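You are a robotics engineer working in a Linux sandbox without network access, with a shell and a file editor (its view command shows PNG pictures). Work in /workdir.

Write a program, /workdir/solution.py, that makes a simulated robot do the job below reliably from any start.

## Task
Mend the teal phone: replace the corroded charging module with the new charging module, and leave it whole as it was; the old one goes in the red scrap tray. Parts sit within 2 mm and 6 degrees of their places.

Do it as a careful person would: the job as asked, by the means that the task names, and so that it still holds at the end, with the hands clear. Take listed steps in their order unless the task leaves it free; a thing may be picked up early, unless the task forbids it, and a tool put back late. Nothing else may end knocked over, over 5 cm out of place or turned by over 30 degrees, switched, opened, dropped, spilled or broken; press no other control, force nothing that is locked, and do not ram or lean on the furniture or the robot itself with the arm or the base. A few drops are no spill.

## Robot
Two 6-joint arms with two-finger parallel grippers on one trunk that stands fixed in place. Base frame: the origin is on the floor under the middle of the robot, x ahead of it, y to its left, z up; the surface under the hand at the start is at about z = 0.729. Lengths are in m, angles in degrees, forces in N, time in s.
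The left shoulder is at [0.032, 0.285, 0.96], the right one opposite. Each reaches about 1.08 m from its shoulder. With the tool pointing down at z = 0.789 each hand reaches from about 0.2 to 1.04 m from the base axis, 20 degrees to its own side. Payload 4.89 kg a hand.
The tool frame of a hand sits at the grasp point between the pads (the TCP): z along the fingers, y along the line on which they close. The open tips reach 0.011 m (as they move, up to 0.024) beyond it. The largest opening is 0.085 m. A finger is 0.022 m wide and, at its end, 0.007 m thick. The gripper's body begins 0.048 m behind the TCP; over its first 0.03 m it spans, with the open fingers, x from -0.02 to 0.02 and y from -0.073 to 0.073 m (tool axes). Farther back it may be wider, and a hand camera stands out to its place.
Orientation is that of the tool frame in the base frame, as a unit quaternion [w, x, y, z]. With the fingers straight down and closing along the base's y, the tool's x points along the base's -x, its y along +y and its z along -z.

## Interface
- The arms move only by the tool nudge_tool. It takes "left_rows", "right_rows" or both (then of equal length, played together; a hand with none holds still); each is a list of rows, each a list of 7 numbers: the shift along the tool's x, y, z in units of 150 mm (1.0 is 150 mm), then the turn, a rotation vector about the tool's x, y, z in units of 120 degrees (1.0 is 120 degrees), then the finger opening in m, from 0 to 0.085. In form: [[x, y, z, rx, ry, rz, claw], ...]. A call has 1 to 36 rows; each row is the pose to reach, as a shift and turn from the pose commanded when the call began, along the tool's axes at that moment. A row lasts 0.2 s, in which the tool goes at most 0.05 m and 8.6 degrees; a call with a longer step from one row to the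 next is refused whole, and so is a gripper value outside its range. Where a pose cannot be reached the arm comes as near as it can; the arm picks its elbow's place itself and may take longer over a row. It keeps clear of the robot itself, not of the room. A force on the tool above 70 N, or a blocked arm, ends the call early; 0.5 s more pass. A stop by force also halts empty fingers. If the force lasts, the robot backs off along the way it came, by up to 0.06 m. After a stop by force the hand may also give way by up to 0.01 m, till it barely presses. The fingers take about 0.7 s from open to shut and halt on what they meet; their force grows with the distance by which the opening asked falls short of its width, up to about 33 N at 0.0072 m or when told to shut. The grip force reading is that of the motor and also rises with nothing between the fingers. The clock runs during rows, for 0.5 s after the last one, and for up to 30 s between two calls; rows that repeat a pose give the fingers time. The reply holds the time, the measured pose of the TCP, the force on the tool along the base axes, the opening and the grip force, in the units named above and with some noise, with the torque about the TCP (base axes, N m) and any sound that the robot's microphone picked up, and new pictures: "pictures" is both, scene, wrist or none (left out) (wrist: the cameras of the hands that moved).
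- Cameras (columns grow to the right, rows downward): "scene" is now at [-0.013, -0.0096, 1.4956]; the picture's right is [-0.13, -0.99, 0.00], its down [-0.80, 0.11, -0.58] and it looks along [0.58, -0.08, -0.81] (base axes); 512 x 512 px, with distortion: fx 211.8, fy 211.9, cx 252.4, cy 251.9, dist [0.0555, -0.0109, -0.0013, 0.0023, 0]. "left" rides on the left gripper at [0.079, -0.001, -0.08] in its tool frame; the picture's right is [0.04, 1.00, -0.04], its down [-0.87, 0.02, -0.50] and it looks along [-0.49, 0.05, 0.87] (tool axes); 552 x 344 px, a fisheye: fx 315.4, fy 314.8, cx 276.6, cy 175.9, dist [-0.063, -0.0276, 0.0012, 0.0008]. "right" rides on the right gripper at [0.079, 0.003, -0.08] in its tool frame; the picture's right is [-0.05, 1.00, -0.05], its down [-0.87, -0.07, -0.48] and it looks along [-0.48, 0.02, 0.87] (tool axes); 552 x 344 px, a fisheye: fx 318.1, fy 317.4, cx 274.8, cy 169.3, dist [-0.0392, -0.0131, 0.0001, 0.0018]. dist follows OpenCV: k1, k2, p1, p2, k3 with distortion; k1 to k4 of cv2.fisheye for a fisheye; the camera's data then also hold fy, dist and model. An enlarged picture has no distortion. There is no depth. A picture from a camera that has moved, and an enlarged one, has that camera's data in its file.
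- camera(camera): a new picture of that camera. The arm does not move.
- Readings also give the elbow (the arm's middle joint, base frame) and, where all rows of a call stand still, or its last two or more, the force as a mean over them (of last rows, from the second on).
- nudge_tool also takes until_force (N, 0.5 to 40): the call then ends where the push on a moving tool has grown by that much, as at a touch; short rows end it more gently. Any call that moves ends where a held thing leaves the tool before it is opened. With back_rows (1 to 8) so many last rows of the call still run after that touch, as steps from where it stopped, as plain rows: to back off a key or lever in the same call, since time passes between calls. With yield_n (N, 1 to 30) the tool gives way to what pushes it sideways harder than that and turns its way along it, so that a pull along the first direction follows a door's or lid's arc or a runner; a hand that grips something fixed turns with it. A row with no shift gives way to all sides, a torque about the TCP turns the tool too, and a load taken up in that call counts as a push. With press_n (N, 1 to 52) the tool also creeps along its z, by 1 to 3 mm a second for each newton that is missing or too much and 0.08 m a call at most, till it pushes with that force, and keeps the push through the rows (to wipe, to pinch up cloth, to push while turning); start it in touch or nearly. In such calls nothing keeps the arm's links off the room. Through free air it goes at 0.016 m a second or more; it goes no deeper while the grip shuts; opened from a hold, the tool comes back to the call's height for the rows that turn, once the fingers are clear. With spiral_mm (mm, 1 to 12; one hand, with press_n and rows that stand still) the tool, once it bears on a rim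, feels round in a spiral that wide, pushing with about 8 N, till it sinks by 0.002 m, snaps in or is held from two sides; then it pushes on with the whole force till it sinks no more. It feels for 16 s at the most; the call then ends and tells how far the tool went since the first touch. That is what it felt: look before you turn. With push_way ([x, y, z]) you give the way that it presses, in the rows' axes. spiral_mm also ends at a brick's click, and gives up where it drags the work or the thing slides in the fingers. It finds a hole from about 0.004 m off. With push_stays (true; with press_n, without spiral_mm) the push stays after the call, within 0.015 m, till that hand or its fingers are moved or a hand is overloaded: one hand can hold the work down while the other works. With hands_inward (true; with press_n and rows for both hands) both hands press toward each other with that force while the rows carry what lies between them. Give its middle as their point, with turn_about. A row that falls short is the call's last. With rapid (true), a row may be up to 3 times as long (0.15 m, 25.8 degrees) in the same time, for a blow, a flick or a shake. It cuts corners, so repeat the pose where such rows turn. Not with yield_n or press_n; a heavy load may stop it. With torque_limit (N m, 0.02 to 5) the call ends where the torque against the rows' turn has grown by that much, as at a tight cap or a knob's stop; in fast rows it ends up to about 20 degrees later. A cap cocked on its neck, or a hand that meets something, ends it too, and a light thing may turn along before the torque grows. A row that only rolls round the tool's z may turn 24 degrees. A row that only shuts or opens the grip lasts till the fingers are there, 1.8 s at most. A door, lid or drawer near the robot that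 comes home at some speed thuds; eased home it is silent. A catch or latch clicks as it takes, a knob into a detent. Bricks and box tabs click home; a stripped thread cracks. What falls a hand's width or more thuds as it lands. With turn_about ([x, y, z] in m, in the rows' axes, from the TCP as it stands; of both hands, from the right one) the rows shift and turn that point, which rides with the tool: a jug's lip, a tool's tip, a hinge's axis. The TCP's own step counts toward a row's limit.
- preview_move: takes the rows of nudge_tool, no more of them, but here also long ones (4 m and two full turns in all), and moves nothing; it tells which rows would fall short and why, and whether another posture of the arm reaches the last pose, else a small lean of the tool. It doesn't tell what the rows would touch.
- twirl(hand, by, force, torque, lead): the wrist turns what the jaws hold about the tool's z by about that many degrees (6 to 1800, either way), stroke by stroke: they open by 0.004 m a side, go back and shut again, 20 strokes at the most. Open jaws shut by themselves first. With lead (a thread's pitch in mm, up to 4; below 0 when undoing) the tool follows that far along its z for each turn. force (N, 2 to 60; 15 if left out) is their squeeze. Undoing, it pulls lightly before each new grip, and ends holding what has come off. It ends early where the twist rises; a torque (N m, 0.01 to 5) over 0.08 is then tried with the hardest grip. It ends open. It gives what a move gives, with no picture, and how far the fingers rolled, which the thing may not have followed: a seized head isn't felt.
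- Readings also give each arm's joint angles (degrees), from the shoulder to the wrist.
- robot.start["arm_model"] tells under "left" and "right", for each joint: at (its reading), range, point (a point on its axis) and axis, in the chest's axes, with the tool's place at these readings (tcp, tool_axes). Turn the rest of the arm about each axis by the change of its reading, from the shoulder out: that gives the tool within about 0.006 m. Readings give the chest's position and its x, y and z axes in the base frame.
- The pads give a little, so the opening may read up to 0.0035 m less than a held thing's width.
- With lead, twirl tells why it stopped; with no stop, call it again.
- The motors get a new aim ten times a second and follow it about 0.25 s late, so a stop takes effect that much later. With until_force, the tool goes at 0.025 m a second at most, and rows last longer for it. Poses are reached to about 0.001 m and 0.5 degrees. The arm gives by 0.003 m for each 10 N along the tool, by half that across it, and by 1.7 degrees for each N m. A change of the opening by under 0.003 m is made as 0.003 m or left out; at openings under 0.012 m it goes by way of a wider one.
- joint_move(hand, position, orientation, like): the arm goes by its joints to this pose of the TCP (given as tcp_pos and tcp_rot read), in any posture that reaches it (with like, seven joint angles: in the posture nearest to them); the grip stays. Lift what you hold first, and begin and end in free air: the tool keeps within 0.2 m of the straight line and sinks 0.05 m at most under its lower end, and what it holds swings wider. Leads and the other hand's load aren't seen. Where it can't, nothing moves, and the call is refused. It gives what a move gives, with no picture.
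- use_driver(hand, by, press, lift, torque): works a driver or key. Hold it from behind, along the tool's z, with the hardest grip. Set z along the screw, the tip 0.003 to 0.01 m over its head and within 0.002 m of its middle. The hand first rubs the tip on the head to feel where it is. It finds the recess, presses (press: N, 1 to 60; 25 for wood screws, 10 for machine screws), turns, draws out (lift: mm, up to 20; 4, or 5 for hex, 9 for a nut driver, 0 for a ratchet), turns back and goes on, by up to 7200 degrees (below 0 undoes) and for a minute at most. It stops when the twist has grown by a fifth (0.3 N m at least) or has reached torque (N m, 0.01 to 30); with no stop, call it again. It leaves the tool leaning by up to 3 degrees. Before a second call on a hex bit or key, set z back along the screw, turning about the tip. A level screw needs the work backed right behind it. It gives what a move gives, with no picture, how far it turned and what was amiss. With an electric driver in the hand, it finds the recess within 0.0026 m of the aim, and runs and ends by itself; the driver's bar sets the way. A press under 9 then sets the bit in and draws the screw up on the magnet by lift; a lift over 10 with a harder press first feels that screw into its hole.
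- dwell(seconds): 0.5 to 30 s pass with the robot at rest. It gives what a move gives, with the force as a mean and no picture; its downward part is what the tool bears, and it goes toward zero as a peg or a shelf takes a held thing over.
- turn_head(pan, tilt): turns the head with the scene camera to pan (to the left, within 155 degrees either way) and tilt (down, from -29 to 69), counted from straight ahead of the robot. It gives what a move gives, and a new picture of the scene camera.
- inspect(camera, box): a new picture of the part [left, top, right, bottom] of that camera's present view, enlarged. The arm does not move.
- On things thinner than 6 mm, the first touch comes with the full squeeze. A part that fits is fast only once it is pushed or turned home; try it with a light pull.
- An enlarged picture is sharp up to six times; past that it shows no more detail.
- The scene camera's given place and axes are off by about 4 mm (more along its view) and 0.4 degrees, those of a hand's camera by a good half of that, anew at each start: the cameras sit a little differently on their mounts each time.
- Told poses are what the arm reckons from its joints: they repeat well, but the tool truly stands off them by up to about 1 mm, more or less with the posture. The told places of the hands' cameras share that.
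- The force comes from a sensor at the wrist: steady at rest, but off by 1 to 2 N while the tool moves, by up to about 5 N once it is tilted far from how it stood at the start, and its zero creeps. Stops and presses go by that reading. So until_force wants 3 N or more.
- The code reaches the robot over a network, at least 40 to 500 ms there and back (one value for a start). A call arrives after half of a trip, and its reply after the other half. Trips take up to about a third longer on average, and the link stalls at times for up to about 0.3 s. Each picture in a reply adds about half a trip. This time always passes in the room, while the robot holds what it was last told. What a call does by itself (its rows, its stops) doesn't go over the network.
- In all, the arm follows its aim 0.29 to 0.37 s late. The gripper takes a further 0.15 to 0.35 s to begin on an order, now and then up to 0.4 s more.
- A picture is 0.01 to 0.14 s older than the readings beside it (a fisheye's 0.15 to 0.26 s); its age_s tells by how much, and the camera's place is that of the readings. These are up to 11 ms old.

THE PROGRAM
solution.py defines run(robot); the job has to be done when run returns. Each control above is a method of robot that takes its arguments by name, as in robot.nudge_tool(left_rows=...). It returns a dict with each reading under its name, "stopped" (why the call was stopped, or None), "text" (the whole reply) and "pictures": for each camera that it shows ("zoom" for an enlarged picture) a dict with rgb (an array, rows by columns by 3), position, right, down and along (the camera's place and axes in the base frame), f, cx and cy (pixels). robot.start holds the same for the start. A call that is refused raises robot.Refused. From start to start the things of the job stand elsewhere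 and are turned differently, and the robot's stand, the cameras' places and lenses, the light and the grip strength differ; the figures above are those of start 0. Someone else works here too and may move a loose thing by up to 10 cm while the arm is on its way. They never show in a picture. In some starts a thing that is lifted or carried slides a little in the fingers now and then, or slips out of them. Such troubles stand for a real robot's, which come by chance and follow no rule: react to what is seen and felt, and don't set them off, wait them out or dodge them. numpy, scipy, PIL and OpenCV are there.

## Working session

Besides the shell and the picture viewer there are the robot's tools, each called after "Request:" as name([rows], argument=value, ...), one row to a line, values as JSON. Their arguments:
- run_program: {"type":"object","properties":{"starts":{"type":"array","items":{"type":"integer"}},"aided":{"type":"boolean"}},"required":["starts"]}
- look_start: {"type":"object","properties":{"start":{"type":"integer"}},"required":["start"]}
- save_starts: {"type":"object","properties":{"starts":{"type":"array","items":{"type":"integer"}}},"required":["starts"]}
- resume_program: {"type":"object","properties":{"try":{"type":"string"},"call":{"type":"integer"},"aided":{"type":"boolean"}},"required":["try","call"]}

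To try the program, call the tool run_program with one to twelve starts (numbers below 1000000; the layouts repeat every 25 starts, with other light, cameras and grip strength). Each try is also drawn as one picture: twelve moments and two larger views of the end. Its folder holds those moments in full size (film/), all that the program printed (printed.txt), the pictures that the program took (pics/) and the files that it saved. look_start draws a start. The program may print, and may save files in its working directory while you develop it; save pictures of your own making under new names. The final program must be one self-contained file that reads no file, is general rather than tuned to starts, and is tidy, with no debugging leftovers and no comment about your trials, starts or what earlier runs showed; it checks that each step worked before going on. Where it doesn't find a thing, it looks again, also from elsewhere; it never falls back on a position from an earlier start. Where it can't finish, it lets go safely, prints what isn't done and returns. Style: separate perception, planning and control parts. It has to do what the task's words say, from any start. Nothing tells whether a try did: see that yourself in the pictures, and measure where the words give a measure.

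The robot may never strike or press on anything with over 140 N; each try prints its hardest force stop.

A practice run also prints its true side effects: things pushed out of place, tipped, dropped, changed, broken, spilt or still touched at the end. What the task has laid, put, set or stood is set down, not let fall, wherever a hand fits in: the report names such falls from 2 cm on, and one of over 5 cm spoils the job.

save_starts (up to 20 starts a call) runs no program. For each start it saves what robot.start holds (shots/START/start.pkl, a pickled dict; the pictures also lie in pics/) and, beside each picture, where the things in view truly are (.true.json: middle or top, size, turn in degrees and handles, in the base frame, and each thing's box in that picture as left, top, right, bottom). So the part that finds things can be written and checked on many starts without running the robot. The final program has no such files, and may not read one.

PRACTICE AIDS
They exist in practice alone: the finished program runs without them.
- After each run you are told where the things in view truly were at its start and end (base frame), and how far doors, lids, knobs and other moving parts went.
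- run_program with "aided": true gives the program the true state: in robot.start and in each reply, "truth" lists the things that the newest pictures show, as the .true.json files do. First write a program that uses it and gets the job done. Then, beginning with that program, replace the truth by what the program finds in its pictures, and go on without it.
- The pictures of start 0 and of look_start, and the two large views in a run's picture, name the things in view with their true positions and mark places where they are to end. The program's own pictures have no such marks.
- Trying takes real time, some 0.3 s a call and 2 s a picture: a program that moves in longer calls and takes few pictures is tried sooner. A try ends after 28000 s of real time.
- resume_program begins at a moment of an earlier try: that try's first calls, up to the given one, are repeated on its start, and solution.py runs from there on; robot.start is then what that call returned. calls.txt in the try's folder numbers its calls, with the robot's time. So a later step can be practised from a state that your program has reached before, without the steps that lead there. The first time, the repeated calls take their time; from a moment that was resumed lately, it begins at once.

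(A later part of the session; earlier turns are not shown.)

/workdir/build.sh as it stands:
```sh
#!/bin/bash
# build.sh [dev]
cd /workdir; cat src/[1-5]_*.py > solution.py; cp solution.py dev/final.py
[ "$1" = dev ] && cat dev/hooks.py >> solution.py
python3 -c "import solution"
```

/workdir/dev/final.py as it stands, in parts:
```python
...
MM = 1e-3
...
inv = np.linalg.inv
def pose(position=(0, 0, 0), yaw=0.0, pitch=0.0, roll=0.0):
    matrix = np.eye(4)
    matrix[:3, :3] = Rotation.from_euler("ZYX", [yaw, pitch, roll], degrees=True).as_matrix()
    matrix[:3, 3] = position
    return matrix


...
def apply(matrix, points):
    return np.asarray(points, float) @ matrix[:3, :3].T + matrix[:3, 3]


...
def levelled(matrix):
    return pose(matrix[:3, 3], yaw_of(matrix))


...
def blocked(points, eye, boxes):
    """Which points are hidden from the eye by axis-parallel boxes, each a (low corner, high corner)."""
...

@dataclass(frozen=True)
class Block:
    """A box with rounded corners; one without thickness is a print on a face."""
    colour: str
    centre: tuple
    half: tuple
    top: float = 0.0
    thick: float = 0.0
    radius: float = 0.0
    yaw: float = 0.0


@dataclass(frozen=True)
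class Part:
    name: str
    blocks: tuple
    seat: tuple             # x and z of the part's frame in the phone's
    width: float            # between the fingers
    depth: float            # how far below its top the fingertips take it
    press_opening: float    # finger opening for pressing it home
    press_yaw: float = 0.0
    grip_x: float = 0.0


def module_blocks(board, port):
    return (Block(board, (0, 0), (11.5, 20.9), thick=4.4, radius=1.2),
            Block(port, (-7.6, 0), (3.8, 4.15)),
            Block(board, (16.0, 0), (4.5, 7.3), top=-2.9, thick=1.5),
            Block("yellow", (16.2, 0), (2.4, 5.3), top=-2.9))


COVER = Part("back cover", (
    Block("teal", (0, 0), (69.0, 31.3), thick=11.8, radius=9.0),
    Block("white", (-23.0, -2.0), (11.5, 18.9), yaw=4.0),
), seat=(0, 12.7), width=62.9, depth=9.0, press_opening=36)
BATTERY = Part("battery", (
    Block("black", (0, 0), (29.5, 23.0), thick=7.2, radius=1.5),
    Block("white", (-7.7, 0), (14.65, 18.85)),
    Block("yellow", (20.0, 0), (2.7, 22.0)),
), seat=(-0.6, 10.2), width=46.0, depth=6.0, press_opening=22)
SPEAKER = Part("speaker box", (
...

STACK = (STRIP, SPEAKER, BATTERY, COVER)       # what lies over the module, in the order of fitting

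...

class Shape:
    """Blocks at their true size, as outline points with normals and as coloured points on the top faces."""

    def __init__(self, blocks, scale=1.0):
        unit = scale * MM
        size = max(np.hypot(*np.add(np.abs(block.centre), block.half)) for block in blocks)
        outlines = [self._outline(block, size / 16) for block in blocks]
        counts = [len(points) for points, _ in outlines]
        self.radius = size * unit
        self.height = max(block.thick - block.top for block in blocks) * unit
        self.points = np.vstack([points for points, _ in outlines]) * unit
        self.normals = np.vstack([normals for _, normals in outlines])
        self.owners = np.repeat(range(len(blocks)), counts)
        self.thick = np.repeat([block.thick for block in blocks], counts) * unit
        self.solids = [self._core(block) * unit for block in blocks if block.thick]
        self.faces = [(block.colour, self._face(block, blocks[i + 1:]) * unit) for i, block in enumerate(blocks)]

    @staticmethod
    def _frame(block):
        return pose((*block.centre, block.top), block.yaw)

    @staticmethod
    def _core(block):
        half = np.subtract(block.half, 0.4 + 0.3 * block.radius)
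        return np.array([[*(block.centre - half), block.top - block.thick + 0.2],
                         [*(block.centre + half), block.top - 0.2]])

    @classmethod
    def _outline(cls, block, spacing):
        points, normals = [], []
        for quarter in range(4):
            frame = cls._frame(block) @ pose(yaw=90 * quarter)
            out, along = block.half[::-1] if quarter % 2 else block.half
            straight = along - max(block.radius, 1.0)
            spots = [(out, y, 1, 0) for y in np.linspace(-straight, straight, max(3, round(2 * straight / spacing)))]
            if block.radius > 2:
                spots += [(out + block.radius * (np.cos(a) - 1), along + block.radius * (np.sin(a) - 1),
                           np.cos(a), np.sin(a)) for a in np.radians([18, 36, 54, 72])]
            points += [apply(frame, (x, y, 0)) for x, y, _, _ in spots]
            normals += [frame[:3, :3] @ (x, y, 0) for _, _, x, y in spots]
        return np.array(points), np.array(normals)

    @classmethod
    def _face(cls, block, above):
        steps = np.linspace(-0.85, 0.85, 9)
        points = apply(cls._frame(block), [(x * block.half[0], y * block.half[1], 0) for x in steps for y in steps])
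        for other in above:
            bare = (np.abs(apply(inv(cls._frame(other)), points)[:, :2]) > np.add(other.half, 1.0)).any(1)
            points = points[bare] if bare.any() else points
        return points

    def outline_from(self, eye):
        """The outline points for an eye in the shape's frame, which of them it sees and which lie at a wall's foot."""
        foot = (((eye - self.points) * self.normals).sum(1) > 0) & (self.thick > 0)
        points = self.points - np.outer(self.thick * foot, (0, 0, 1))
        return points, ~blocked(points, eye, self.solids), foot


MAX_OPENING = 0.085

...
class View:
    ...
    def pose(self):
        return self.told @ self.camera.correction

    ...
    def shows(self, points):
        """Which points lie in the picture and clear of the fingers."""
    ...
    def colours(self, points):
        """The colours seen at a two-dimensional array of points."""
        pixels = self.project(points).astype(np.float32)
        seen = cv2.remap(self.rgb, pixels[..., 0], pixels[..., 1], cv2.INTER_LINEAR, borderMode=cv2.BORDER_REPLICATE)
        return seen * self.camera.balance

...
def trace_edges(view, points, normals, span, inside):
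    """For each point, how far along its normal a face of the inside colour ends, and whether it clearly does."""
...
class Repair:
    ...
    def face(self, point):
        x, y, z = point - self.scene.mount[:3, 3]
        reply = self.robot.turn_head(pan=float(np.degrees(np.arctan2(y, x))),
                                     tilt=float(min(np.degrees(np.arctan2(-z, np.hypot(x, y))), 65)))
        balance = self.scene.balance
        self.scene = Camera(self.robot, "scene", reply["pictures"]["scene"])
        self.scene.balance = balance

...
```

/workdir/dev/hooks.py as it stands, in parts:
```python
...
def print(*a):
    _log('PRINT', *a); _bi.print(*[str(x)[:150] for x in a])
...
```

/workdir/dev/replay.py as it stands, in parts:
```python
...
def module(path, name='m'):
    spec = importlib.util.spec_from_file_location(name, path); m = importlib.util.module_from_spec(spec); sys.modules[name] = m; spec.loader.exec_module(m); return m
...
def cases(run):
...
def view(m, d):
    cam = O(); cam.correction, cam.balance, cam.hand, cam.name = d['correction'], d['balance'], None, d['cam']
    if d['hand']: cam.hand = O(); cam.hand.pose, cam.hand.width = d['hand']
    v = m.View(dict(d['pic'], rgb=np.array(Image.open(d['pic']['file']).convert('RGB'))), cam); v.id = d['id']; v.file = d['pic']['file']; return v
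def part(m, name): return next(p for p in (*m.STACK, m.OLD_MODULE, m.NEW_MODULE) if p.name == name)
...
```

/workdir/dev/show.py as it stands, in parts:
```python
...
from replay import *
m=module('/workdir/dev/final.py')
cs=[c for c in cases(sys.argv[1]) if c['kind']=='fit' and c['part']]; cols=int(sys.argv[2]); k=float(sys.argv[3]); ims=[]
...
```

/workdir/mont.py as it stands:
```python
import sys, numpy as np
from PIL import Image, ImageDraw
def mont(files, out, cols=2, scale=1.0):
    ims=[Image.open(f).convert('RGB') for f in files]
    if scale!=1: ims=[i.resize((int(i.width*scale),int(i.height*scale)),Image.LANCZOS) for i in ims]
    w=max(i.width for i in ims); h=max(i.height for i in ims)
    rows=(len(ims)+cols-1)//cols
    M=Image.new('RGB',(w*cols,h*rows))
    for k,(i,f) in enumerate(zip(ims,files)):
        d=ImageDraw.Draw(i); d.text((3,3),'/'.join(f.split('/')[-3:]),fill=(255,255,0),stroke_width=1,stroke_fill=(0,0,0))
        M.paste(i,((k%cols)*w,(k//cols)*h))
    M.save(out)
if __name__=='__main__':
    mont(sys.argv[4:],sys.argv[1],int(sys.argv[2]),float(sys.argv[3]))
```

```bash
cd /workdir && awk '/== take_out corroded/{f=1} f' runs/015_start0/log.txt | cut -c1-175 | head -42
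```

```text
 67 132.8 == take_out corroded module
 68 136.3     mv   tip (-53.6 0.7 29.7 | 0.2 -0.1 -0.2) err [ 0.43 -0.97 -0.2 ] w 54.0/53.9 g 0 f [-0.4  0.2 -0.5] 
 69 136.3   fit corroded module [16] score 0.78 seat (0.2 -0.1 -0.1 | -0.0 -0.3 0.0) chg (0.2 -0.1 -0.1 | -0.0 -0.3 0.0) vs truth [ 0.33  0.44 -0.27] yaw 0.4 tilt 0
 69 136.3  -pick corroded module
 70 138.3     mv   tip (-53.0 0.2 9.2 | 0.2 0.1 0.3) err [ 0.22 -0.19  0.03] w 44.8/44.3 g 0 f [-0.3 -0.6  0.5] 
 71 140.2     mv F tip (-53.2 -0.0 3.1 | 0.2 0.0 0.2) err [ 0.42 -0.09 -0.27] w 44.8/44.3 g 0 f [-0.5 -0.4  1.1] 
 72 141.9     mv   tip (-52.9 -0.0 3.9 | 0.1 -0.0 0.0) err [ 0.12 -0.09 -1.47] w 41.6/36.9 g 18 f [-0.3 -0.1  3.2] 
 73 144.2     mv   tip (-53.1 -0.0 18.4 | 0.2 0.0 0.1) err [ 0.32 -0.09  0.03] w 42.0/36.9 g 18 f [-0.2 -0.6 -0.9] heard: pop 
 73 144.2  -carry
 74 148.0     mv   tip (-276.6 -54.8 16.7 | 0.2 0.0 0.1) err [0. 0. 0.] w 35.2/36.9 g 0 f [ 0.6 -0.5 -0.5] d): the held thing left the tool; the comm
 74 148.0 PRINT Trying again: stopped in row 14 (right hand): the held thing left the tool; the commanded pose is now the measured one
 74 148.0  -let_go
 75 149.7     mv   tip (-276.5 -54.8 18.6 | 0.2 0.0 0.1) err [-0.1  0.   0. ] w 48.1/47.9 g 0 f [ 0.5 -0.5 -0.5] 
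 76 150.6     mv   tip (-276.7 -54.9 30.9 | 0.2 0.0 0.1) err [ 0.1  0.  -0.3] w 48.5/47.9 g 0 f [-0.3  0.1 -0.3] 
 76 150.6 == take_out corroded module
 77 152.5     mv   tip (-276.8 -55.0 43.2 | 0.2 0.0 0.1) err [ 0.32  0.01 -0.07] w 54.3/53.9 g 0 f [ 0.1 -0.3 -0.4] 
 78 152.5   fit corroded module [17] score 0.00 seat (-223.6 -54.9 13.6 | 0.1 0.0 0.1) chg (0.0 -0.0 0.0 | -0.0 0.0 0.0) vs truth [-0.57 11.7  43.4 ] yaw 27.5 tilt 0
 78 152.5  -seek corroded module
 79 155.7     mv   tip (-276.9 -54.8 112.2 | 0.2 0.0 0.1) err [ 0.33 -0.15  0.13] w 85.1/85.0 g 0 f [-0.4 -0.4 -0.7] 
 80 155.7   search corroded module 18 score 0.76 (331.9 60.4 733.0 | -45.0 0.0 0.0)
 80 155.7   search corroded module 18 score 0.67 (328.1 62.2 744.4 | -45.0 0.0 0.0)
 80 155.7   search corroded module 18 score 0.55 (322.9 64.9 757.3 | -45.0 0.0 0.0)
 80 155.7   search corroded module 18 score 0.39 (319.6 67.2 767.4 | -45.0 0.0 0.0)
 80 155.7   fit corroded module [18] score 0.85 seat (-219.9 -63.0 -29.8 | -27.7 -5.2 -1.8) chg (-1.0 0.0 0.1 | -0.3 -5.2 -1.8) vs truth [-0.58  0.81  0.35] yaw -0.4 tilt 0
 80 155.7   fit corroded module [18] score 0.86 seat (-220.4 -63.0 -28.8 | -27.7 -5.4 -2.2) chg (2.4 1.4 -10.2 | -0.2 -5.4 -2.2) vs truth [-1.02  1.01  1.42] yaw -0.4 tilt 0
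 80 155.7   fit corroded module [18] score 0.85 seat (-220.7 -62.9 -28.0 | -27.7 -5.3 -2.5) chg (7.7 3.0 -22.3 | -0.3 -5.3 -2.5) vs truth [-1.32  1.15  2.19] yaw -0.4 tilt 0
 80 155.7   fit corroded module [18] score 0.59 seat (-227.0 -61.9 -9.8 | -28.5 4.2 -1.2) chg (5.5 1.7 -14.2 | -1.0 4.2 -1.2) vs truth [-7.29  4.27 19.67] yaw -1.0 tilt 0
 81 159.8     mv   tip (-274.9 -61.5 25.0 | -27.6 0.0 -0.3) err [ 0.29 -0.12 -0.48] w 54.3/53.9 g 0 f [-0.1 -0.3  0.2] 
 82 159.8   fit corroded module [18, 19] score 0.84 seat (-219.0 -63.2 -31.3 | -27.1 -4.1 -0.1) chg (1.1 0.6 -2.6 | 0.6 1.3 2.1) vs truth [ 0.27  0.53 -1.17] yaw 0.3 tilt 0
 82 159.8  -pick corroded module
 83 162.1     mv   tip (-272.1 -63.3 -21.2 | -27.5 -4.0 0.0) err [ 0.04  0.42 -0.03] w 49.2/48.9 g 0 f [-0.1 -0.1  0.3] 
 84 164.0     mv F tip (-272.1 -63.2 -27.3 | -27.5 -4.0 0.0) err [ 0.25 -0.01 -0.32] w 49.2/48.9 g 0 f [-0.2  0.   0.5] 
 85 166.5     mv   tip (-272.2 -63.2 -27.1 | -27.5 -4.0 0.0) err [ 0.45 -0.11 -1.62] w 42.0/33.9 g 32 f [-0.6 -1.   2.7] 
 86 168.2     mv   tip (-271.4 -63.4 -20.3 | -27.5 -4.0 0.0) err [-0.25  0.29 -0.42] w 42.0/33.9 g 32 f [ 0.4 -0.2 -0.5] 
 86 168.2  -carry
 87 170.5     mv   tip (-276.7 -55.3 18.3 | -0.4 0.1 0.2) err [ 0.17  0.21 -0.12] w 42.0/33.9 g 32 f [ 0.  -0.6 -0.1] 
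 88 170.5   fit corroded module [20] score 0.90 seat (-222.1 -55.2 13.3 | -0.0 0.8 0.1) chg (1.4 -0.0 -0.8 | -0.0 0.7 0.1) vs truth [ 1.71 -0.03 -1.98] yaw 0.4 tilt 4
 88 170.5  -lower
 89 172.6     mv   tip (-277.9 -55.1 -18.7 | -0.4 -0.5 -0.2) err [-0.18 -0.05 -0.31] w 42.0/33.9 g 32 f [ 0.2 -0.1  0.7] 
 90 175.0     mv F tip (-278.0 -55.0 -26.1 | -0.4 -0.5 -0.2) err [-0.08 -0.15  0.  ] w 42.0/33.9 g 32 f [ 0.1 -0.2  1. ] d): the force on the tool changed by as mu
 91 176.7     mv   tip (-278.0 -55.0 -25.2 | -0.4 -0.5 -0.2) err [-0.08 -0.15  0.  ] w 47.7/47.9 g 0 f [ 0.2 -0.2  0.4] 
 92 178.4     mv   tip (-277.8 -55.0 23.6 | -0.4 -0.6 -0.0) err [-0.18 -0.05 -0.18] w 47.7/47.9 g 0 f [ 0.3 -0.5 -0.3] 
```

```bash
cd /workdir && python3 - <<'EOF'
import sys; sys.path.insert(0,'/workdir/dev')
from replay import *
from mont import mont
cs=[c for c in cases('runs/015_start0') if c['kind']=='fit' and '_around' in c['callers'][:1]]
for p in set(c['part'] for c in cs): print(p,[c['views'][0]['id'] for c in cs if c['part']==p],[round(c['score'],2) for c in cs if c['part']==p])
f=lambda p:[c['views'][0]['pic']['file'] for c in cs if c['part']==p]
a=f('new module'); b=f('speaker box')
mont([a[i] for i in (0,1,4,7)]+[b[i] for i in (0,1,4,7)],'/tmp/o.png',4,0.8)
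EOF
```

```text
back cover [69, 70, 71, 72, 73, 74, 75, 76] [np.float64(0.87), np.float64(0.94), np.float64(0.92), np.float64(0.98), np.float64(0.9), np.float64(0.92), np.float64(0.92), np.float64(0.97)]
corroded module [33, 34, 35, 36, 37, 38, 39, 40, 41] [np.float64(0.93), np.float64(0.84), np.float64(0.72), np.float64(0.75), np.float64(0.79), np.float64(0.7), np.float64(0.79), np.float64(0.94), np.float64(0.98)]
battery [60, 61, 62, 63, 64, 65, 66, 67, 68] [np.float64(0.93), np.float64(0.72), np.float64(0.82), np.float64(0.83), np.float64(0.83), np.float64(0.68), np.float64(0.74), np.float64(0.93), np.float64(0.83)]
link strip [42, 43, 44, 45, 46, 47, 48, 49, 50] [np.float64(0.92), np.float64(0.88), np.float64(0.97), np.float64(0.91), np.float64(0.96), np.float64(0.86), np.float64(0.96), np.float64(0.97), np.float64(0.93)]
speaker box [51, 52, 53, 54, 55, 56, 57, 58, 59] [np.float64(0.89), np.float64(0.63), np.float64(0.86), np.float64(0.87), np.float64(0.84), np.float64(0.86), np.float64(0.75), np.float64(0.85), np.float64(0.83)]
new module [24, 25, 26, 27, 28, 29, 30, 31, 32] [np.float64(0.97), np.float64(0.98), np.float64(0.78), np.float64(0.76), np.float64(0.8), np.float64(0.81), np.float64(0.98), np.float64(0.91), np.float64(0.97)]
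```

View /tmp/o.png

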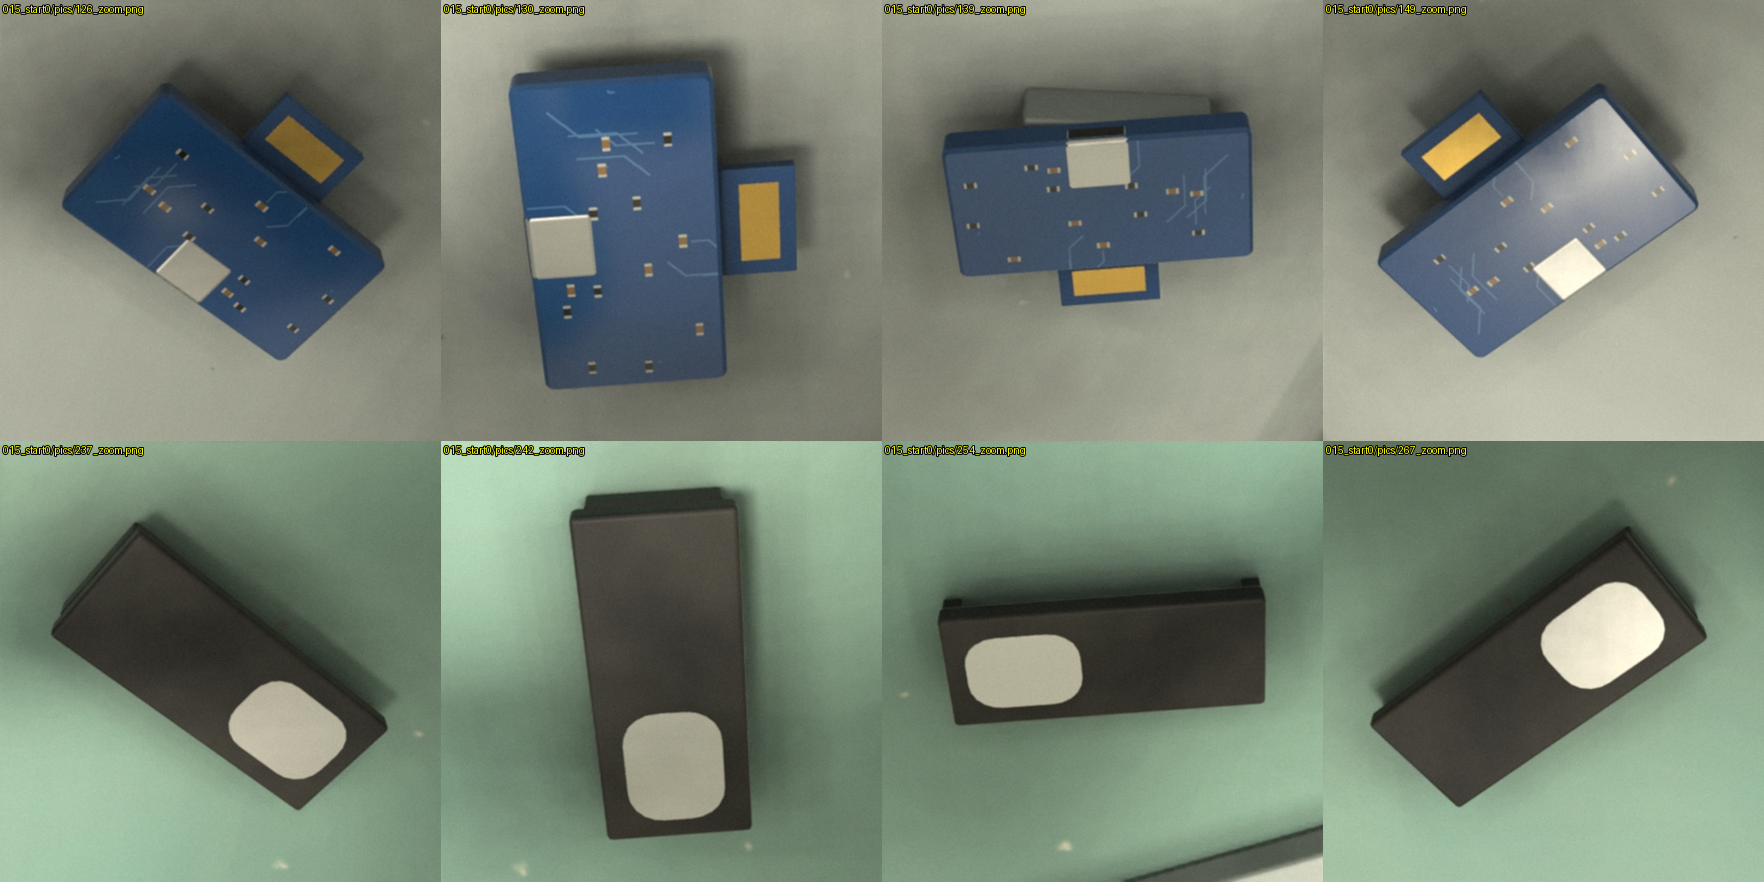

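```bash
cd /workdir && python3 - <<'EOF'
import sys; sys.path.insert(0,'/workdir/dev')
from replay import *
from mont import mont
cs=[c for c in cases('runs/015_start0') if c['kind']=='fit' and '_around' in c['callers'][:1]]
f=lambda p:[c['views'][0]['pic']['file'] for c in cs if c['part']==p]
a=f('link strip'); b=f('battery'); d=f('back cover')
mont([x[i] for x in (a,b,d) for i in (1,4,7)],'/tmp/o.png',3,0.75)
EOF
```

```text
(no output)
```

View /tmp/o.png

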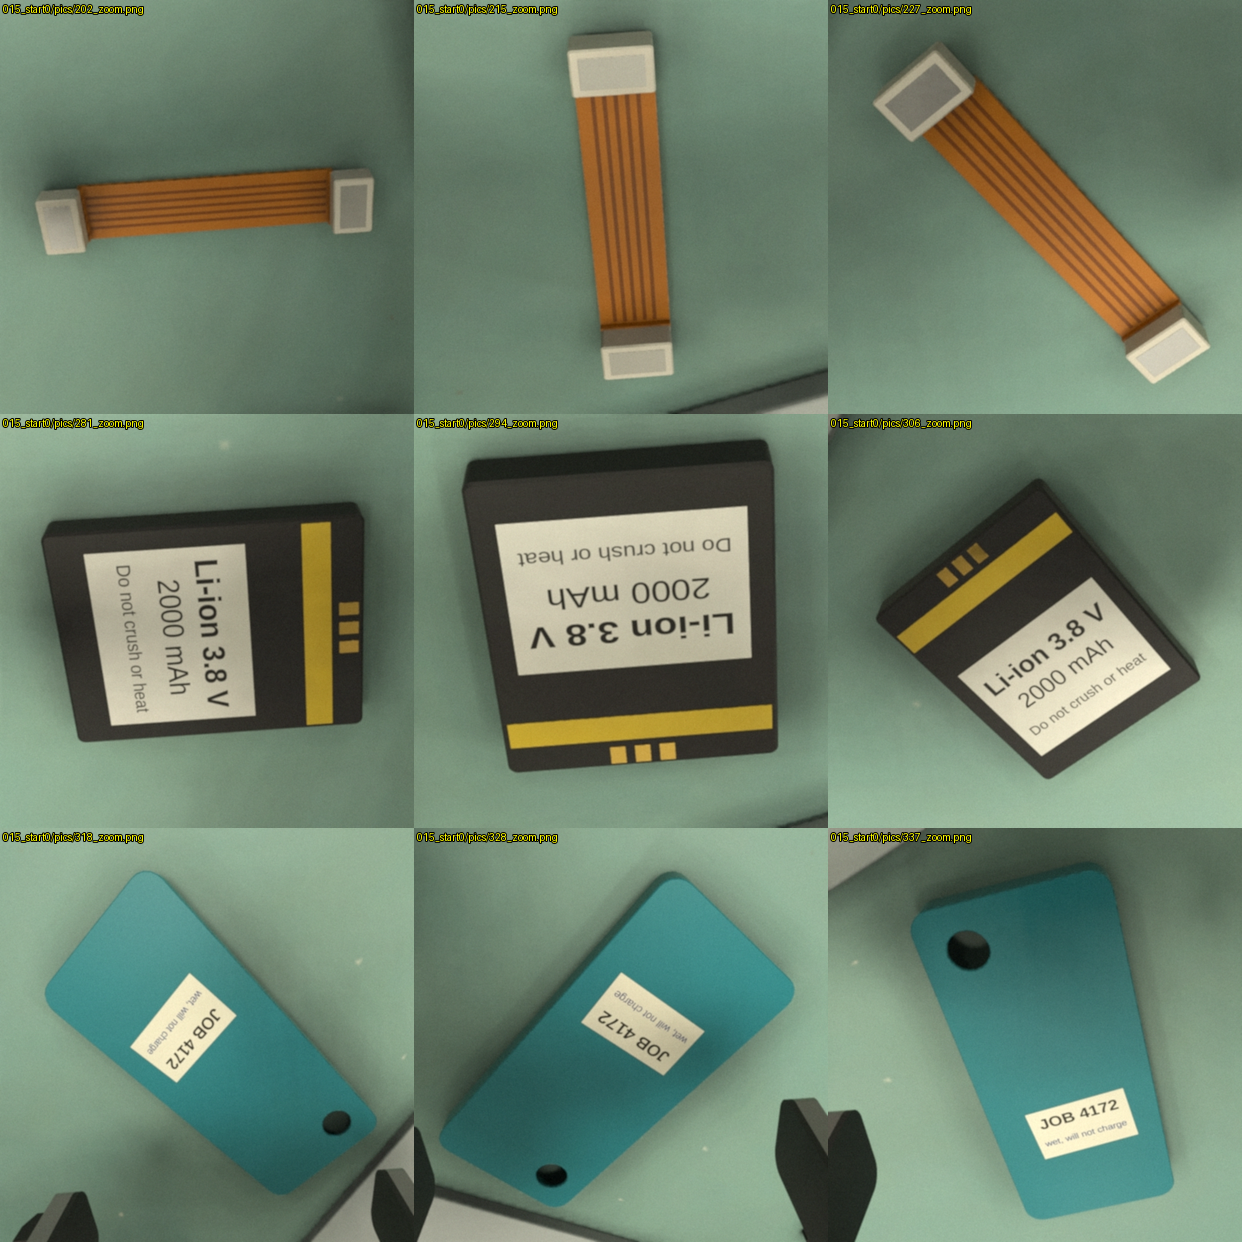

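```bash
cd /workdir && python3 - <<'EOF'
p='src/1_model.py'; s=open(p).read()
a=s.index('@dataclass(frozen=True)\nclass Block'); b=s.index('STACK = (')
s=s[:a]+'''@dataclass(frozen=True)
class Block:
    """A box; one without thickness is a print on a face."""
    colour: str
    centre: tuple
    half: tuple
    top: float = 0.0
    thick: float = 0.0
    radius: float = 0.0             # of the corners, seen from above
    bevel: float = 0.0              # radius of the upper and lower edges
    yaw: float = 0.0
    sides: tuple = (0, 1, 2, 3)     # those that show as an edge: +x, +y, -x, -y


@dataclass(frozen=True)
class Part:
    name: str
    blocks: tuple
    seat: tuple             # x and z of the part's frame in the phone's
    width: float            # between the fingers
    depth: float            # how far below its top the fingertips take it
    press_opening: float    # finger opening for pressing it home
    press_yaw: float = 0.0
    grip_x: float = 0.0


def module_blocks(board, port):
    return (Block(board, (0, 0), (11.5, 20.9), thick=4.4, radius=1.2, bevel=0.8),
            Block(port, (-7.6, 0), (3.8, 4.15), sides=(0, 1, 3)),
            Block(board, (16.0, 0), (4.5, 7.3), top=-2.9, thick=1.5, sides=(0, 1, 3)),
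            Block("yellow", (16.2, 0), (2.4, 5.3), top=-2.9))


COVER = Part("back cover", (
    Block("teal", (0, 0), (69.0, 31.3), thick=11.8, radius=9.0, bevel=1.0),
    Block("white", (-23.0, -2.0), (11.5, 18.9), yaw=4.0),
), seat=(0, 12.7), width=62.9, depth=9.0, press_opening=36)
BATTERY = Part("battery", (
    Block("black", (0, 0), (29.5, 23.0), thick=7.2, radius=1.5, bevel=1.0),
    Block("white", (-7.7, 0), (14.65, 18.85)),
    Block("yellow", (20.0, 0), (2.7, 22.0)),
), seat=(-0.6, 10.2), width=46.0, depth=6.0, press_opening=22)
SPEAKER = Part("speaker box", (
    Block("black", (0, 0), (11.5, 26.4), thick=4.0, radius=1.0, bevel=1.0),
    Block("white", (0, -13.5), (7.35, 9.45), radius=5.3),
    Block("black", (0, -25.0), (10.0, 1.3), top=-4.0, thick=5.0, sides=()),
    Block("black", (0, 25.0), (10.0, 1.3), top=-4.0, thick=5.0, sides=()),
), seat=(-52.8, 10.5), width=53.2, depth=6.2, press_opening=32)
STRIP = Part("link strip", (
    Block("orange", (0, 0), (30.2, 7.3), top=-6.8, thick=0.9, sides=(1, 3)),
    Block("white", (-34.9, 0), (4.7, 7.3), thick=6.0, bevel=0.5),
    Block("white", (34.9, 0), (4.7, 7.3), thick=6.0, bevel=0.5),
    Block("white", (-34.9, 0), (3.15, 5.75)),
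    Block("white", (34.9, 0), (3.15, 5.75)),
), seat=(-0.6, 9.0), width=14.7, depth=4.2, press_opening=63, press_yaw=90, grip_x=31.0)
OLD_MODULE = Part("corroded module", module_blocks("brown", "brown"),
                  seat=(-52.8, 5.9), width=41.8, depth=3.4, press_opening=20)
NEW_MODULE = Part("new module", module_blocks("blue", "white"),
                  seat=(-52.8, 5.9), width=41.8, depth=3.4, press_opening=20)

'''+s[b:]
a=s.index('class Shape:'); b=s.index('MAX_OPENING =')
s=s[:a]+'''class Shape:
    """Blocks at their true size, as outline points with normals and as coloured points on the top faces."""

    def __init__(self, blocks, scale=1.0):
        unit = scale * MM
        size = max(np.hypot(*np.add(np.abs(block.centre), block.half)) for block in blocks)
        outline = [(owner, *spot) for owner, block in enumerate(blocks) for spot in self._outline(block, size / 16)]
        self.owners, points, self.normals = map(np.array, zip(*outline))
        self.points = points * unit
        self.radius = size * unit
        self.height = max(block.thick - block.top for block in blocks) * unit
        self.thick, self.bevel = np.array([(block.thick, block.bevel) for block in blocks])[self.owners].T * unit
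        self.solids = [self._core(block) * unit for block in blocks if block.thick]
        self.faces = [(block.colour, self._face(block, blocks[i + 1:]) * unit) for i, block in enumerate(blocks)]

    @staticmethod
    def _frame(block):
        return pose((*block.centre, block.top), block.yaw)

    @staticmethod
    def _core(block):
        half = np.subtract(block.half, 0.1 + 0.3 * max(block.radius, block.bevel))
        skin = 0.1 + 0.3 * block.bevel
        return np.array([[*(block.centre - half), block.top - block.thick + skin],
                         [*(block.centre + half), block.top - skin]])

    @classmethod
    def _outline(cls, block, spacing):
        for side in block.sides:
            frame = cls._frame(block) @ pose(yaw=90 * side)
            out, along = block.half[::-1] if side % 2 else block.half
            straight = along - max(block.radius, 1.0)
            spots = [(out, y, 1, 0) for y in np.linspace(-straight, straight, max(3, round(2 * straight / spacing)))]
            if block.radius > 2:
                spots += [(out + block.radius * (np.cos(a) - 1), along + block.radius * (np.sin(a) - 1),
                           np.cos(a), np.sin(a)) for a in np.radians([18, 36, 54, 72])]
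            for x, y, *normal in spots:
                yield apply(frame, (x, y, 0)), frame[:3, :2] @ normal

    @classmethod
    def _face(cls, block, above):
        steps = np.linspace(-0.85, 0.85, 9)
        points = apply(cls._frame(block), [(x * block.half[0], y * block.half[1], 0) for x in steps for y in steps])
        for other in above:
            bare = (np.abs(apply(inv(cls._frame(other)), points)[:, :2]) > np.add(other.half, 1.0)).any(1)
            points = points[bare] if bare.any() else points
        return points

    def outline_from(self, eye):
        """The outline points for an eye in the shape's frame, which of them it sees and which lie at a wall's foot."""
        sight = eye - self.points
        lean = np.arctan2((sight * self.normals).sum(1), sight[:, 2])
        foot = (lean > 0) & (self.thick > 0)
        drop = np.where(foot, self.thick - self.bevel, self.bevel) + self.bevel * np.sin(lean)
        points = self.points - self.normals * (self.bevel * (1 - np.cos(lean)))[:, None] - np.outer(drop, (0, 0, 1))
        return points, ~blocked(points, eye, self.solids), foot


'''+s[b:]
open(p,'w').write(s)
EOF
./build.sh dev
cat > dev/bundle.py <<'EOF'
import sys; sys.path.insert(0,'/workdir/dev')
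from replay import *
from dataclasses import replace
from scipy.optimize import least_squares
m=module('/workdir/dev/final.py'); MM=1e-3
cs=[c for c in cases('runs/015_start0') if c['kind']=='fit' and '_around' in c['callers'][:1]]
def setp(blocks,spec,x):
    B=list(blocks)
    for (idx,f),d in zip(spec,x):
        for i,sg in (idx if isinstance(idx,list) else [(idx,1)]):
            b=B[i]; e=d*sg
            if f in('cx','cy'): B[i]=replace(b,centre=tuple(np.add(b.centre,(e,0) if f=='cx' else (0,e))))
            elif f in('hx','hy'): B[i]=replace(b,half=tuple(np.add(b.half,(e,0) if f=='hx' else (0,e))))
            else: B[i]=replace(b,**{f:getattr(b,f)+e})
    return B
def bundle(name,spec):
    C=[c for c in cs if c['part']==name]; V=[view(m,c['views'][0]) for c in C]; sc=C[0]['scale']; blocks=part(m,name).blocks
    T0=m.levelled(C[0]['pose']); n=len(spec); X=np.zeros(n+4+3*len(V))
    place=lambda X,k: T0@m.pose(X[n:n+3]*MM+X[n+4+3*k:n+7+3*k]*MM,X[n+3])
    for span in (1.2,0.8,0.6,0.5):
        B0=setp(blocks,spec,X[:n]); sh=m.Shape(B0,sc); obs=[]
        # numeric derivative of outline wrt params (keep the point count fixed)
        D=[]
        for j in range(n):
            for h in (1e-3,-1e-3):
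                x=X[:n].copy(); x[j]+=h; s2=m.Shape(setp(blocks,spec,x),sc)
                if len(s2.points)==len(sh.points): D.append((s2,h)); break
        for k,v in enumerate(V):
            T=place(X,k); eye=m.apply(m.inv(T),v.eye); loc,seen,foot=sh.outline_from(eye); u=seen&v.shows(m.apply(T,loc))
            N=sh.normals[u]@T[:3,:3].T; P=m.apply(T,loc[u])
            faces=np.array([np.median(v.colours(m.apply(T,f)[None])[0],0) for _,f in sh.faces])[sh.owners[u]]
            wall=v.colours(m.apply(T,loc[u]+np.outer(sh.thick[u]*0.4,(0,0,1)))[None])[0]
            faces[foot[u]]=wall[foot[u]]
            off,clear=m.trace_edges(v,P,N,span*MM,faces)
            S=np.cross(P+N*off[:,None]-v.eye,np.cross(N,T[:3,2])); S/=np.linalg.norm(S,axis=1,keepdims=True)
            J=np.stack([(s2.outline_from(eye)[0]-loc)/h for s2,h in D],-1)[u][clear]
            obs.append((loc[u][clear],J,S[clear],S[clear]@v.eye,sh.owners[u][clear],foot[u][clear]))
        X0=X.copy()
        def res(X): return np.concatenate([((m.apply(place(X,k),L+J@(X-X0)[:n])*S).sum(1)-lv)/MM for k,(L,J,S,lv,_,_) in enumerate(obs)]+[X[:n]*0.05,X[n+4:]*1.0])
        s=least_squares(res,X,loss='cauchy',f_scale=0.15*span); X=s.x
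    own=np.concatenate([o[4] for o in obs]); ft=np.concatenate([o[5] for o in obs]); r=s.fun[:len(own)]
    print('==',name,'top z in phone frame %.2f'%((place(X,0)[2,3]-X[n+6]*MM-C[0]['phone'][2,3])/MM/sc),'view offsets rms',X[n+4:].reshape(-1,3).std(0))
    for i,b in enumerate(setp(blocks,spec,X[:n])):
        q=lambda z:np.median(np.abs(r[z])) if z.any() else 0
        print('  ',b.colour,np.round(b.centre,2),np.round(b.half,2),'top %.2f thick %.2f r %.2f bevel %.2f yaw %.2f'%(b.top,b.thick,b.radius,b.bevel,b.yaw),'mad %.3f foot %.3f'%(q((own==i)&~ft),q((own==i)&ft)))
body=[(0,'hx'),(0,'hy'),(0,'thick'),(0,'bevel')]; pr=lambda i:[(i,'cx'),(i,'cy'),(i,'hx'),(i,'hy')]
for nm in ('new module','corroded module'): bundle(nm,body+[(1,'cx'),(1,'hy'),(1,'top'),(2,'cx'),(2,'hy'),([(2,1),(3,1)],'top'),(2,'thick')]+pr(3))
bundle('speaker box',body+pr(1)+[(1,'radius'),(1,'top')])
bundle('battery',body+pr(1)+pr(2)+[(1,'top'),(2,'top')])
bundle('back cover',body+[(0,'radius')]+pr(1)+[(1,'yaw'),(1,'top')])
two=[(1,1),(2,1)]; tw2=[(3,1),(4,1)]
bundle('link strip',[(0,'hy'),(0,'top'),(0,'thick'),([(1,-1),(2,1),(3,-1),(4,1)],'cx'),(two,'hx'),(two,'hy'),(two,'bevel'),(1,'thick'),(2,'thick'),(tw2,'hx'),(tw2,'hy'),(tw2,'top')])
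EOF
time python3 dev/bundle.py
```

```text
== new module top z in phone frame -9.20 view offsets rms [0.24 0.09 0.17]
   blue [0 0] [11.51 20.91] top 0.00 thick 3.41 r 1.20 bevel -0.03 yaw 0.00 mad 0.015 foot 0.020
   white [-7.47  0.  ] [3.8  4.17] top 0.61 thick 0.00 r 0.00 bevel 0.00 yaw 0.00 mad 0.019 foot 0.000
   blue [16.3  0. ] [4.5  7.24] top -2.20 thick 1.68 r 0.00 bevel 0.00 yaw 0.00 mad 0.040 foot 0.042
   yellow [16.46 -0.  ] [2.45 5.33] top -2.20 thick 0.00 r 0.00 bevel 0.00 yaw 0.00 mad 0.014 foot 0.000
== corroded module top z in phone frame -23.80 view offsets rms [0.11 0.16 0.11]
   brown [0 0] [11.5  20.89] top 0.00 thick 4.31 r 1.20 bevel 0.55 yaw 0.00 mad 0.017 foot 0.025
   brown [-7.5  0. ] [3.8  4.15] top 0.21 thick 0.00 r 0.00 bevel 0.00 yaw 0.00 mad 0.018 foot 0.000
   brown [16.28  0.  ] [4.5  7.25] top -2.58 thick 1.76 r 0.00 bevel 0.00 yaw 0.00 mad 0.029 foot 0.042
   yellow [16.42 -0.  ] [2.43 5.29] top -2.58 thick 0.00 r 0.00 bevel 0.00 yaw 0.00 mad 0.018 foot 0.000
== speaker box top z in phone frame -19.92 view offsets rms [0.1  0.11 0.21]
   black [0 0] [11.17 26.41] top 0.00 thick 2.91 r 1.00 bevel -0.10 yaw 0.00 mad 0.012 foot 0.020
   white [  0.02 -13.57] [7.41 9.49] top 0.73 thick 0.00 r 5.38 bevel 0.00 yaw 0.00 mad 0.021 foot 0.000
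   black [  0. -25.] [10.   1.3] top -4.00 thick 5.00 r 0.00 bevel 0.00 yaw 0.00 mad 0.000 foot 0.000
   black [ 0. 25.] [10.   1.3] top -4.00 thick 5.00 r 0.00 bevel 0.00 yaw 0.00 mad 0.000 foot 0.000
== battery top z in phone frame -21.21 view offsets rms [0.07 0.16 0.13]
   black [0 0] [29.24 22.98] top 0.00 thick 6.58 r 1.50 bevel 0.31 yaw 0.00 mad 0.017 foot 0.016
   white [-7.32 -0.01] [14.73 18.9 ] top 0.53 thick 0.00 r 0.00 bevel 0.00 yaw 0.00 mad 0.010 foot 0.000
   yellow [20.34 -0.01] [ 2.75 22.05] top 0.56 thick 0.00 r 0.00 bevel 0.00 yaw 0.00 mad 0.013 foot 0.000
== back cover top z in phone frame -16.71 view offsets rms [0.08 0.14 0.19]
   teal [0 0] [68.92 31.3 ] top 0.00 thick 10.86 r 7.52 bevel -0.29 yaw 0.00 mad 0.035 foot 0.055
   white [-22.99  -2.09] [11.66 18.97] top 0.74 thick 0.00 r 0.00 bevel 0.00 yaw 4.01 mad 0.031 foot 0.000
== link strip top z in phone frame -20.86 view offsets rms [0.12 0.11 0.16]
   orange [0 0] [30.2   7.32] top -6.24 thick 0.83 r 0.00 bevel 0.00 yaw 0.00 mad 0.022 foot 0.030
   white [-34.87   0.  ] [4.74 7.33] top 0.00 thick 5.19 r 0.00 bevel 0.05 yaw 0.00 mad 0.023 foot 0.036
   white [34.87  0.  ] [4.74 7.33] top 0.00 thick 5.27 r 0.00 bevel 0.05 yaw 0.00 mad 0.022 foot 0.025
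   white [-34.87   0.  ] [3.19 5.79] top 0.30 thick 0.00 r 0.00 bevel 0.00 yaw 0.00 mad 0.030 foot 0.000
   white [34.87  0.  ] [3.19 5.79] top 0.30 thick 0.00 r 0.00 bevel 0.00 yaw 0.00 mad 0.035 foot 0.000
real	0m6.873s
user	0m12.125s
sys	0m0.131s
```

```bash
cd /workdir && sed -i "s/(1,'hy'),(1,'top'),/(1,'hy'),/; s/\[(1,'radius'),(1,'top')\]/[(1,'radius')]/; s/+\[(1,'top'),(2,'top')\]//; s/\[(1,'yaw'),(1,'top')\]/[(1,'yaw')]/; s/,(tw2,'top')//" dev/bundle.py && sed -i 's/Block(port, (-7.6, 0), (3.8, 4.15), sides/Block(port, (-7.6, 0), (3.8, 4.15), top=0.15, sides/' src/1_model.py && ./build.sh dev && python3 dev/bundle.py
```

```text
== new module top z in phone frame -8.71 view offsets rms [0.25 0.08 0.19]
   blue [0 0] [11.54 20.94] top 0.00 thick 4.32 r 1.20 bevel 0.68 yaw 0.00 mad 0.016 foot 0.022
   white [-7.47  0.  ] [3.8  4.17] top 0.15 thick 0.00 r 0.00 bevel 0.00 yaw 0.00 mad 0.020 foot 0.000
   blue [16.3  0. ] [4.5  7.24] top -2.65 thick 1.68 r 0.00 bevel 0.00 yaw 0.00 mad 0.041 foot 0.039
   yellow [16.45 -0.  ] [2.45 5.33] top -2.65 thick 0.00 r 0.00 bevel 0.00 yaw 0.00 mad 0.013 foot 0.000
== corroded module top z in phone frame -23.73 view offsets rms [0.11 0.16 0.11]
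   brown [0 0] [11.51 20.89] top 0.00 thick 4.45 r 1.20 bevel 0.65 yaw 0.00 mad 0.018 foot 0.025
   brown [-7.5  0. ] [3.8  4.15] top 0.15 thick 0.00 r 0.00 bevel 0.00 yaw 0.00 mad 0.019 foot 0.000
   brown [16.28  0.  ] [4.5  7.25] top -2.64 thick 1.76 r 0.00 bevel 0.00 yaw 0.00 mad 0.030 foot 0.042
   yellow [16.42 -0.  ] [2.43 5.29] top -2.64 thick 0.00 r 0.00 bevel 0.00 yaw 0.00 mad 0.017 foot 0.000
== speaker box top z in phone frame -18.99 view offsets rms [0.13 0.1  0.27]
   black [0 0] [11.22 26.48] top 0.00 thick 4.39 r 1.00 bevel 1.06 yaw 0.00 mad 0.015 foot 0.028
   white [  0.02 -13.58] [7.41 9.49] top 0.00 thick 0.00 r 5.39 bevel 0.00 yaw 0.00 mad 0.021 foot 0.000
   black [  0. -25.] [10.   1.3] top -4.00 thick 5.00 r 0.00 bevel 0.00 yaw 0.00 mad 0.000 foot 0.000
   black [ 0. 25.] [10.   1.3] top -4.00 thick 5.00 r 0.00 bevel 0.00 yaw 0.00 mad 0.000 foot 0.000
== battery top z in phone frame -20.65 view offsets rms [0.09 0.16 0.15]
   black [0 0] [29.27 23.02] top 0.00 thick 7.70 r 1.50 bevel 1.19 yaw 0.00 mad 0.018 foot 0.016
   white [-7.32 -0.01] [14.73 18.9 ] top 0.00 thick 0.00 r 0.00 bevel 0.00 yaw 0.00 mad 0.011 foot 0.000
   yellow [20.34 -0.01] [ 2.75 22.04] top 0.00 thick 0.00 r 0.00 bevel 0.00 yaw 0.00 mad 0.014 foot 0.000
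== back cover top z in phone frame -16.10 view offsets rms [0.09 0.15 0.17]
   teal [0 0] [69.01 31.41] top 0.00 thick 12.35 r 7.67 bevel 1.05 yaw 0.00 mad 0.033 foot 0.059
   white [-22.98  -2.08] [11.66 18.96] top 0.00 thick 0.00 r 0.00 bevel 0.00 yaw 4.01 mad 0.025 foot 0.000
== link strip top z in phone frame -20.57 view offsets rms [0.12 0.12 0.16]
   orange [0 0] [30.2   7.32] top -6.54 thick 0.81 r 0.00 bevel 0.00 yaw 0.00 mad 0.020 foot 0.028
   white [-34.86   0.  ] [4.76 7.36] top 0.00 thick 5.79 r 0.00 bevel 0.52 yaw 0.00 mad 0.023 foot 0.037
   white [34.86  0.  ] [4.76 7.36] top 0.00 thick 5.86 r 0.00 bevel 0.52 yaw 0.00 mad 0.024 foot 0.026
   white [-34.86   0.  ] [3.19 5.79] top 0.00 thick 0.00 r 0.00 bevel 0.00 yaw 0.00 mad 0.029 foot 0.000
   white [34.86  0.  ] [3.19 5.79] top 0.00 thick 0.00 r 0.00 bevel 0.00 yaw 0.00 mad 0.037 foot 0.000
```

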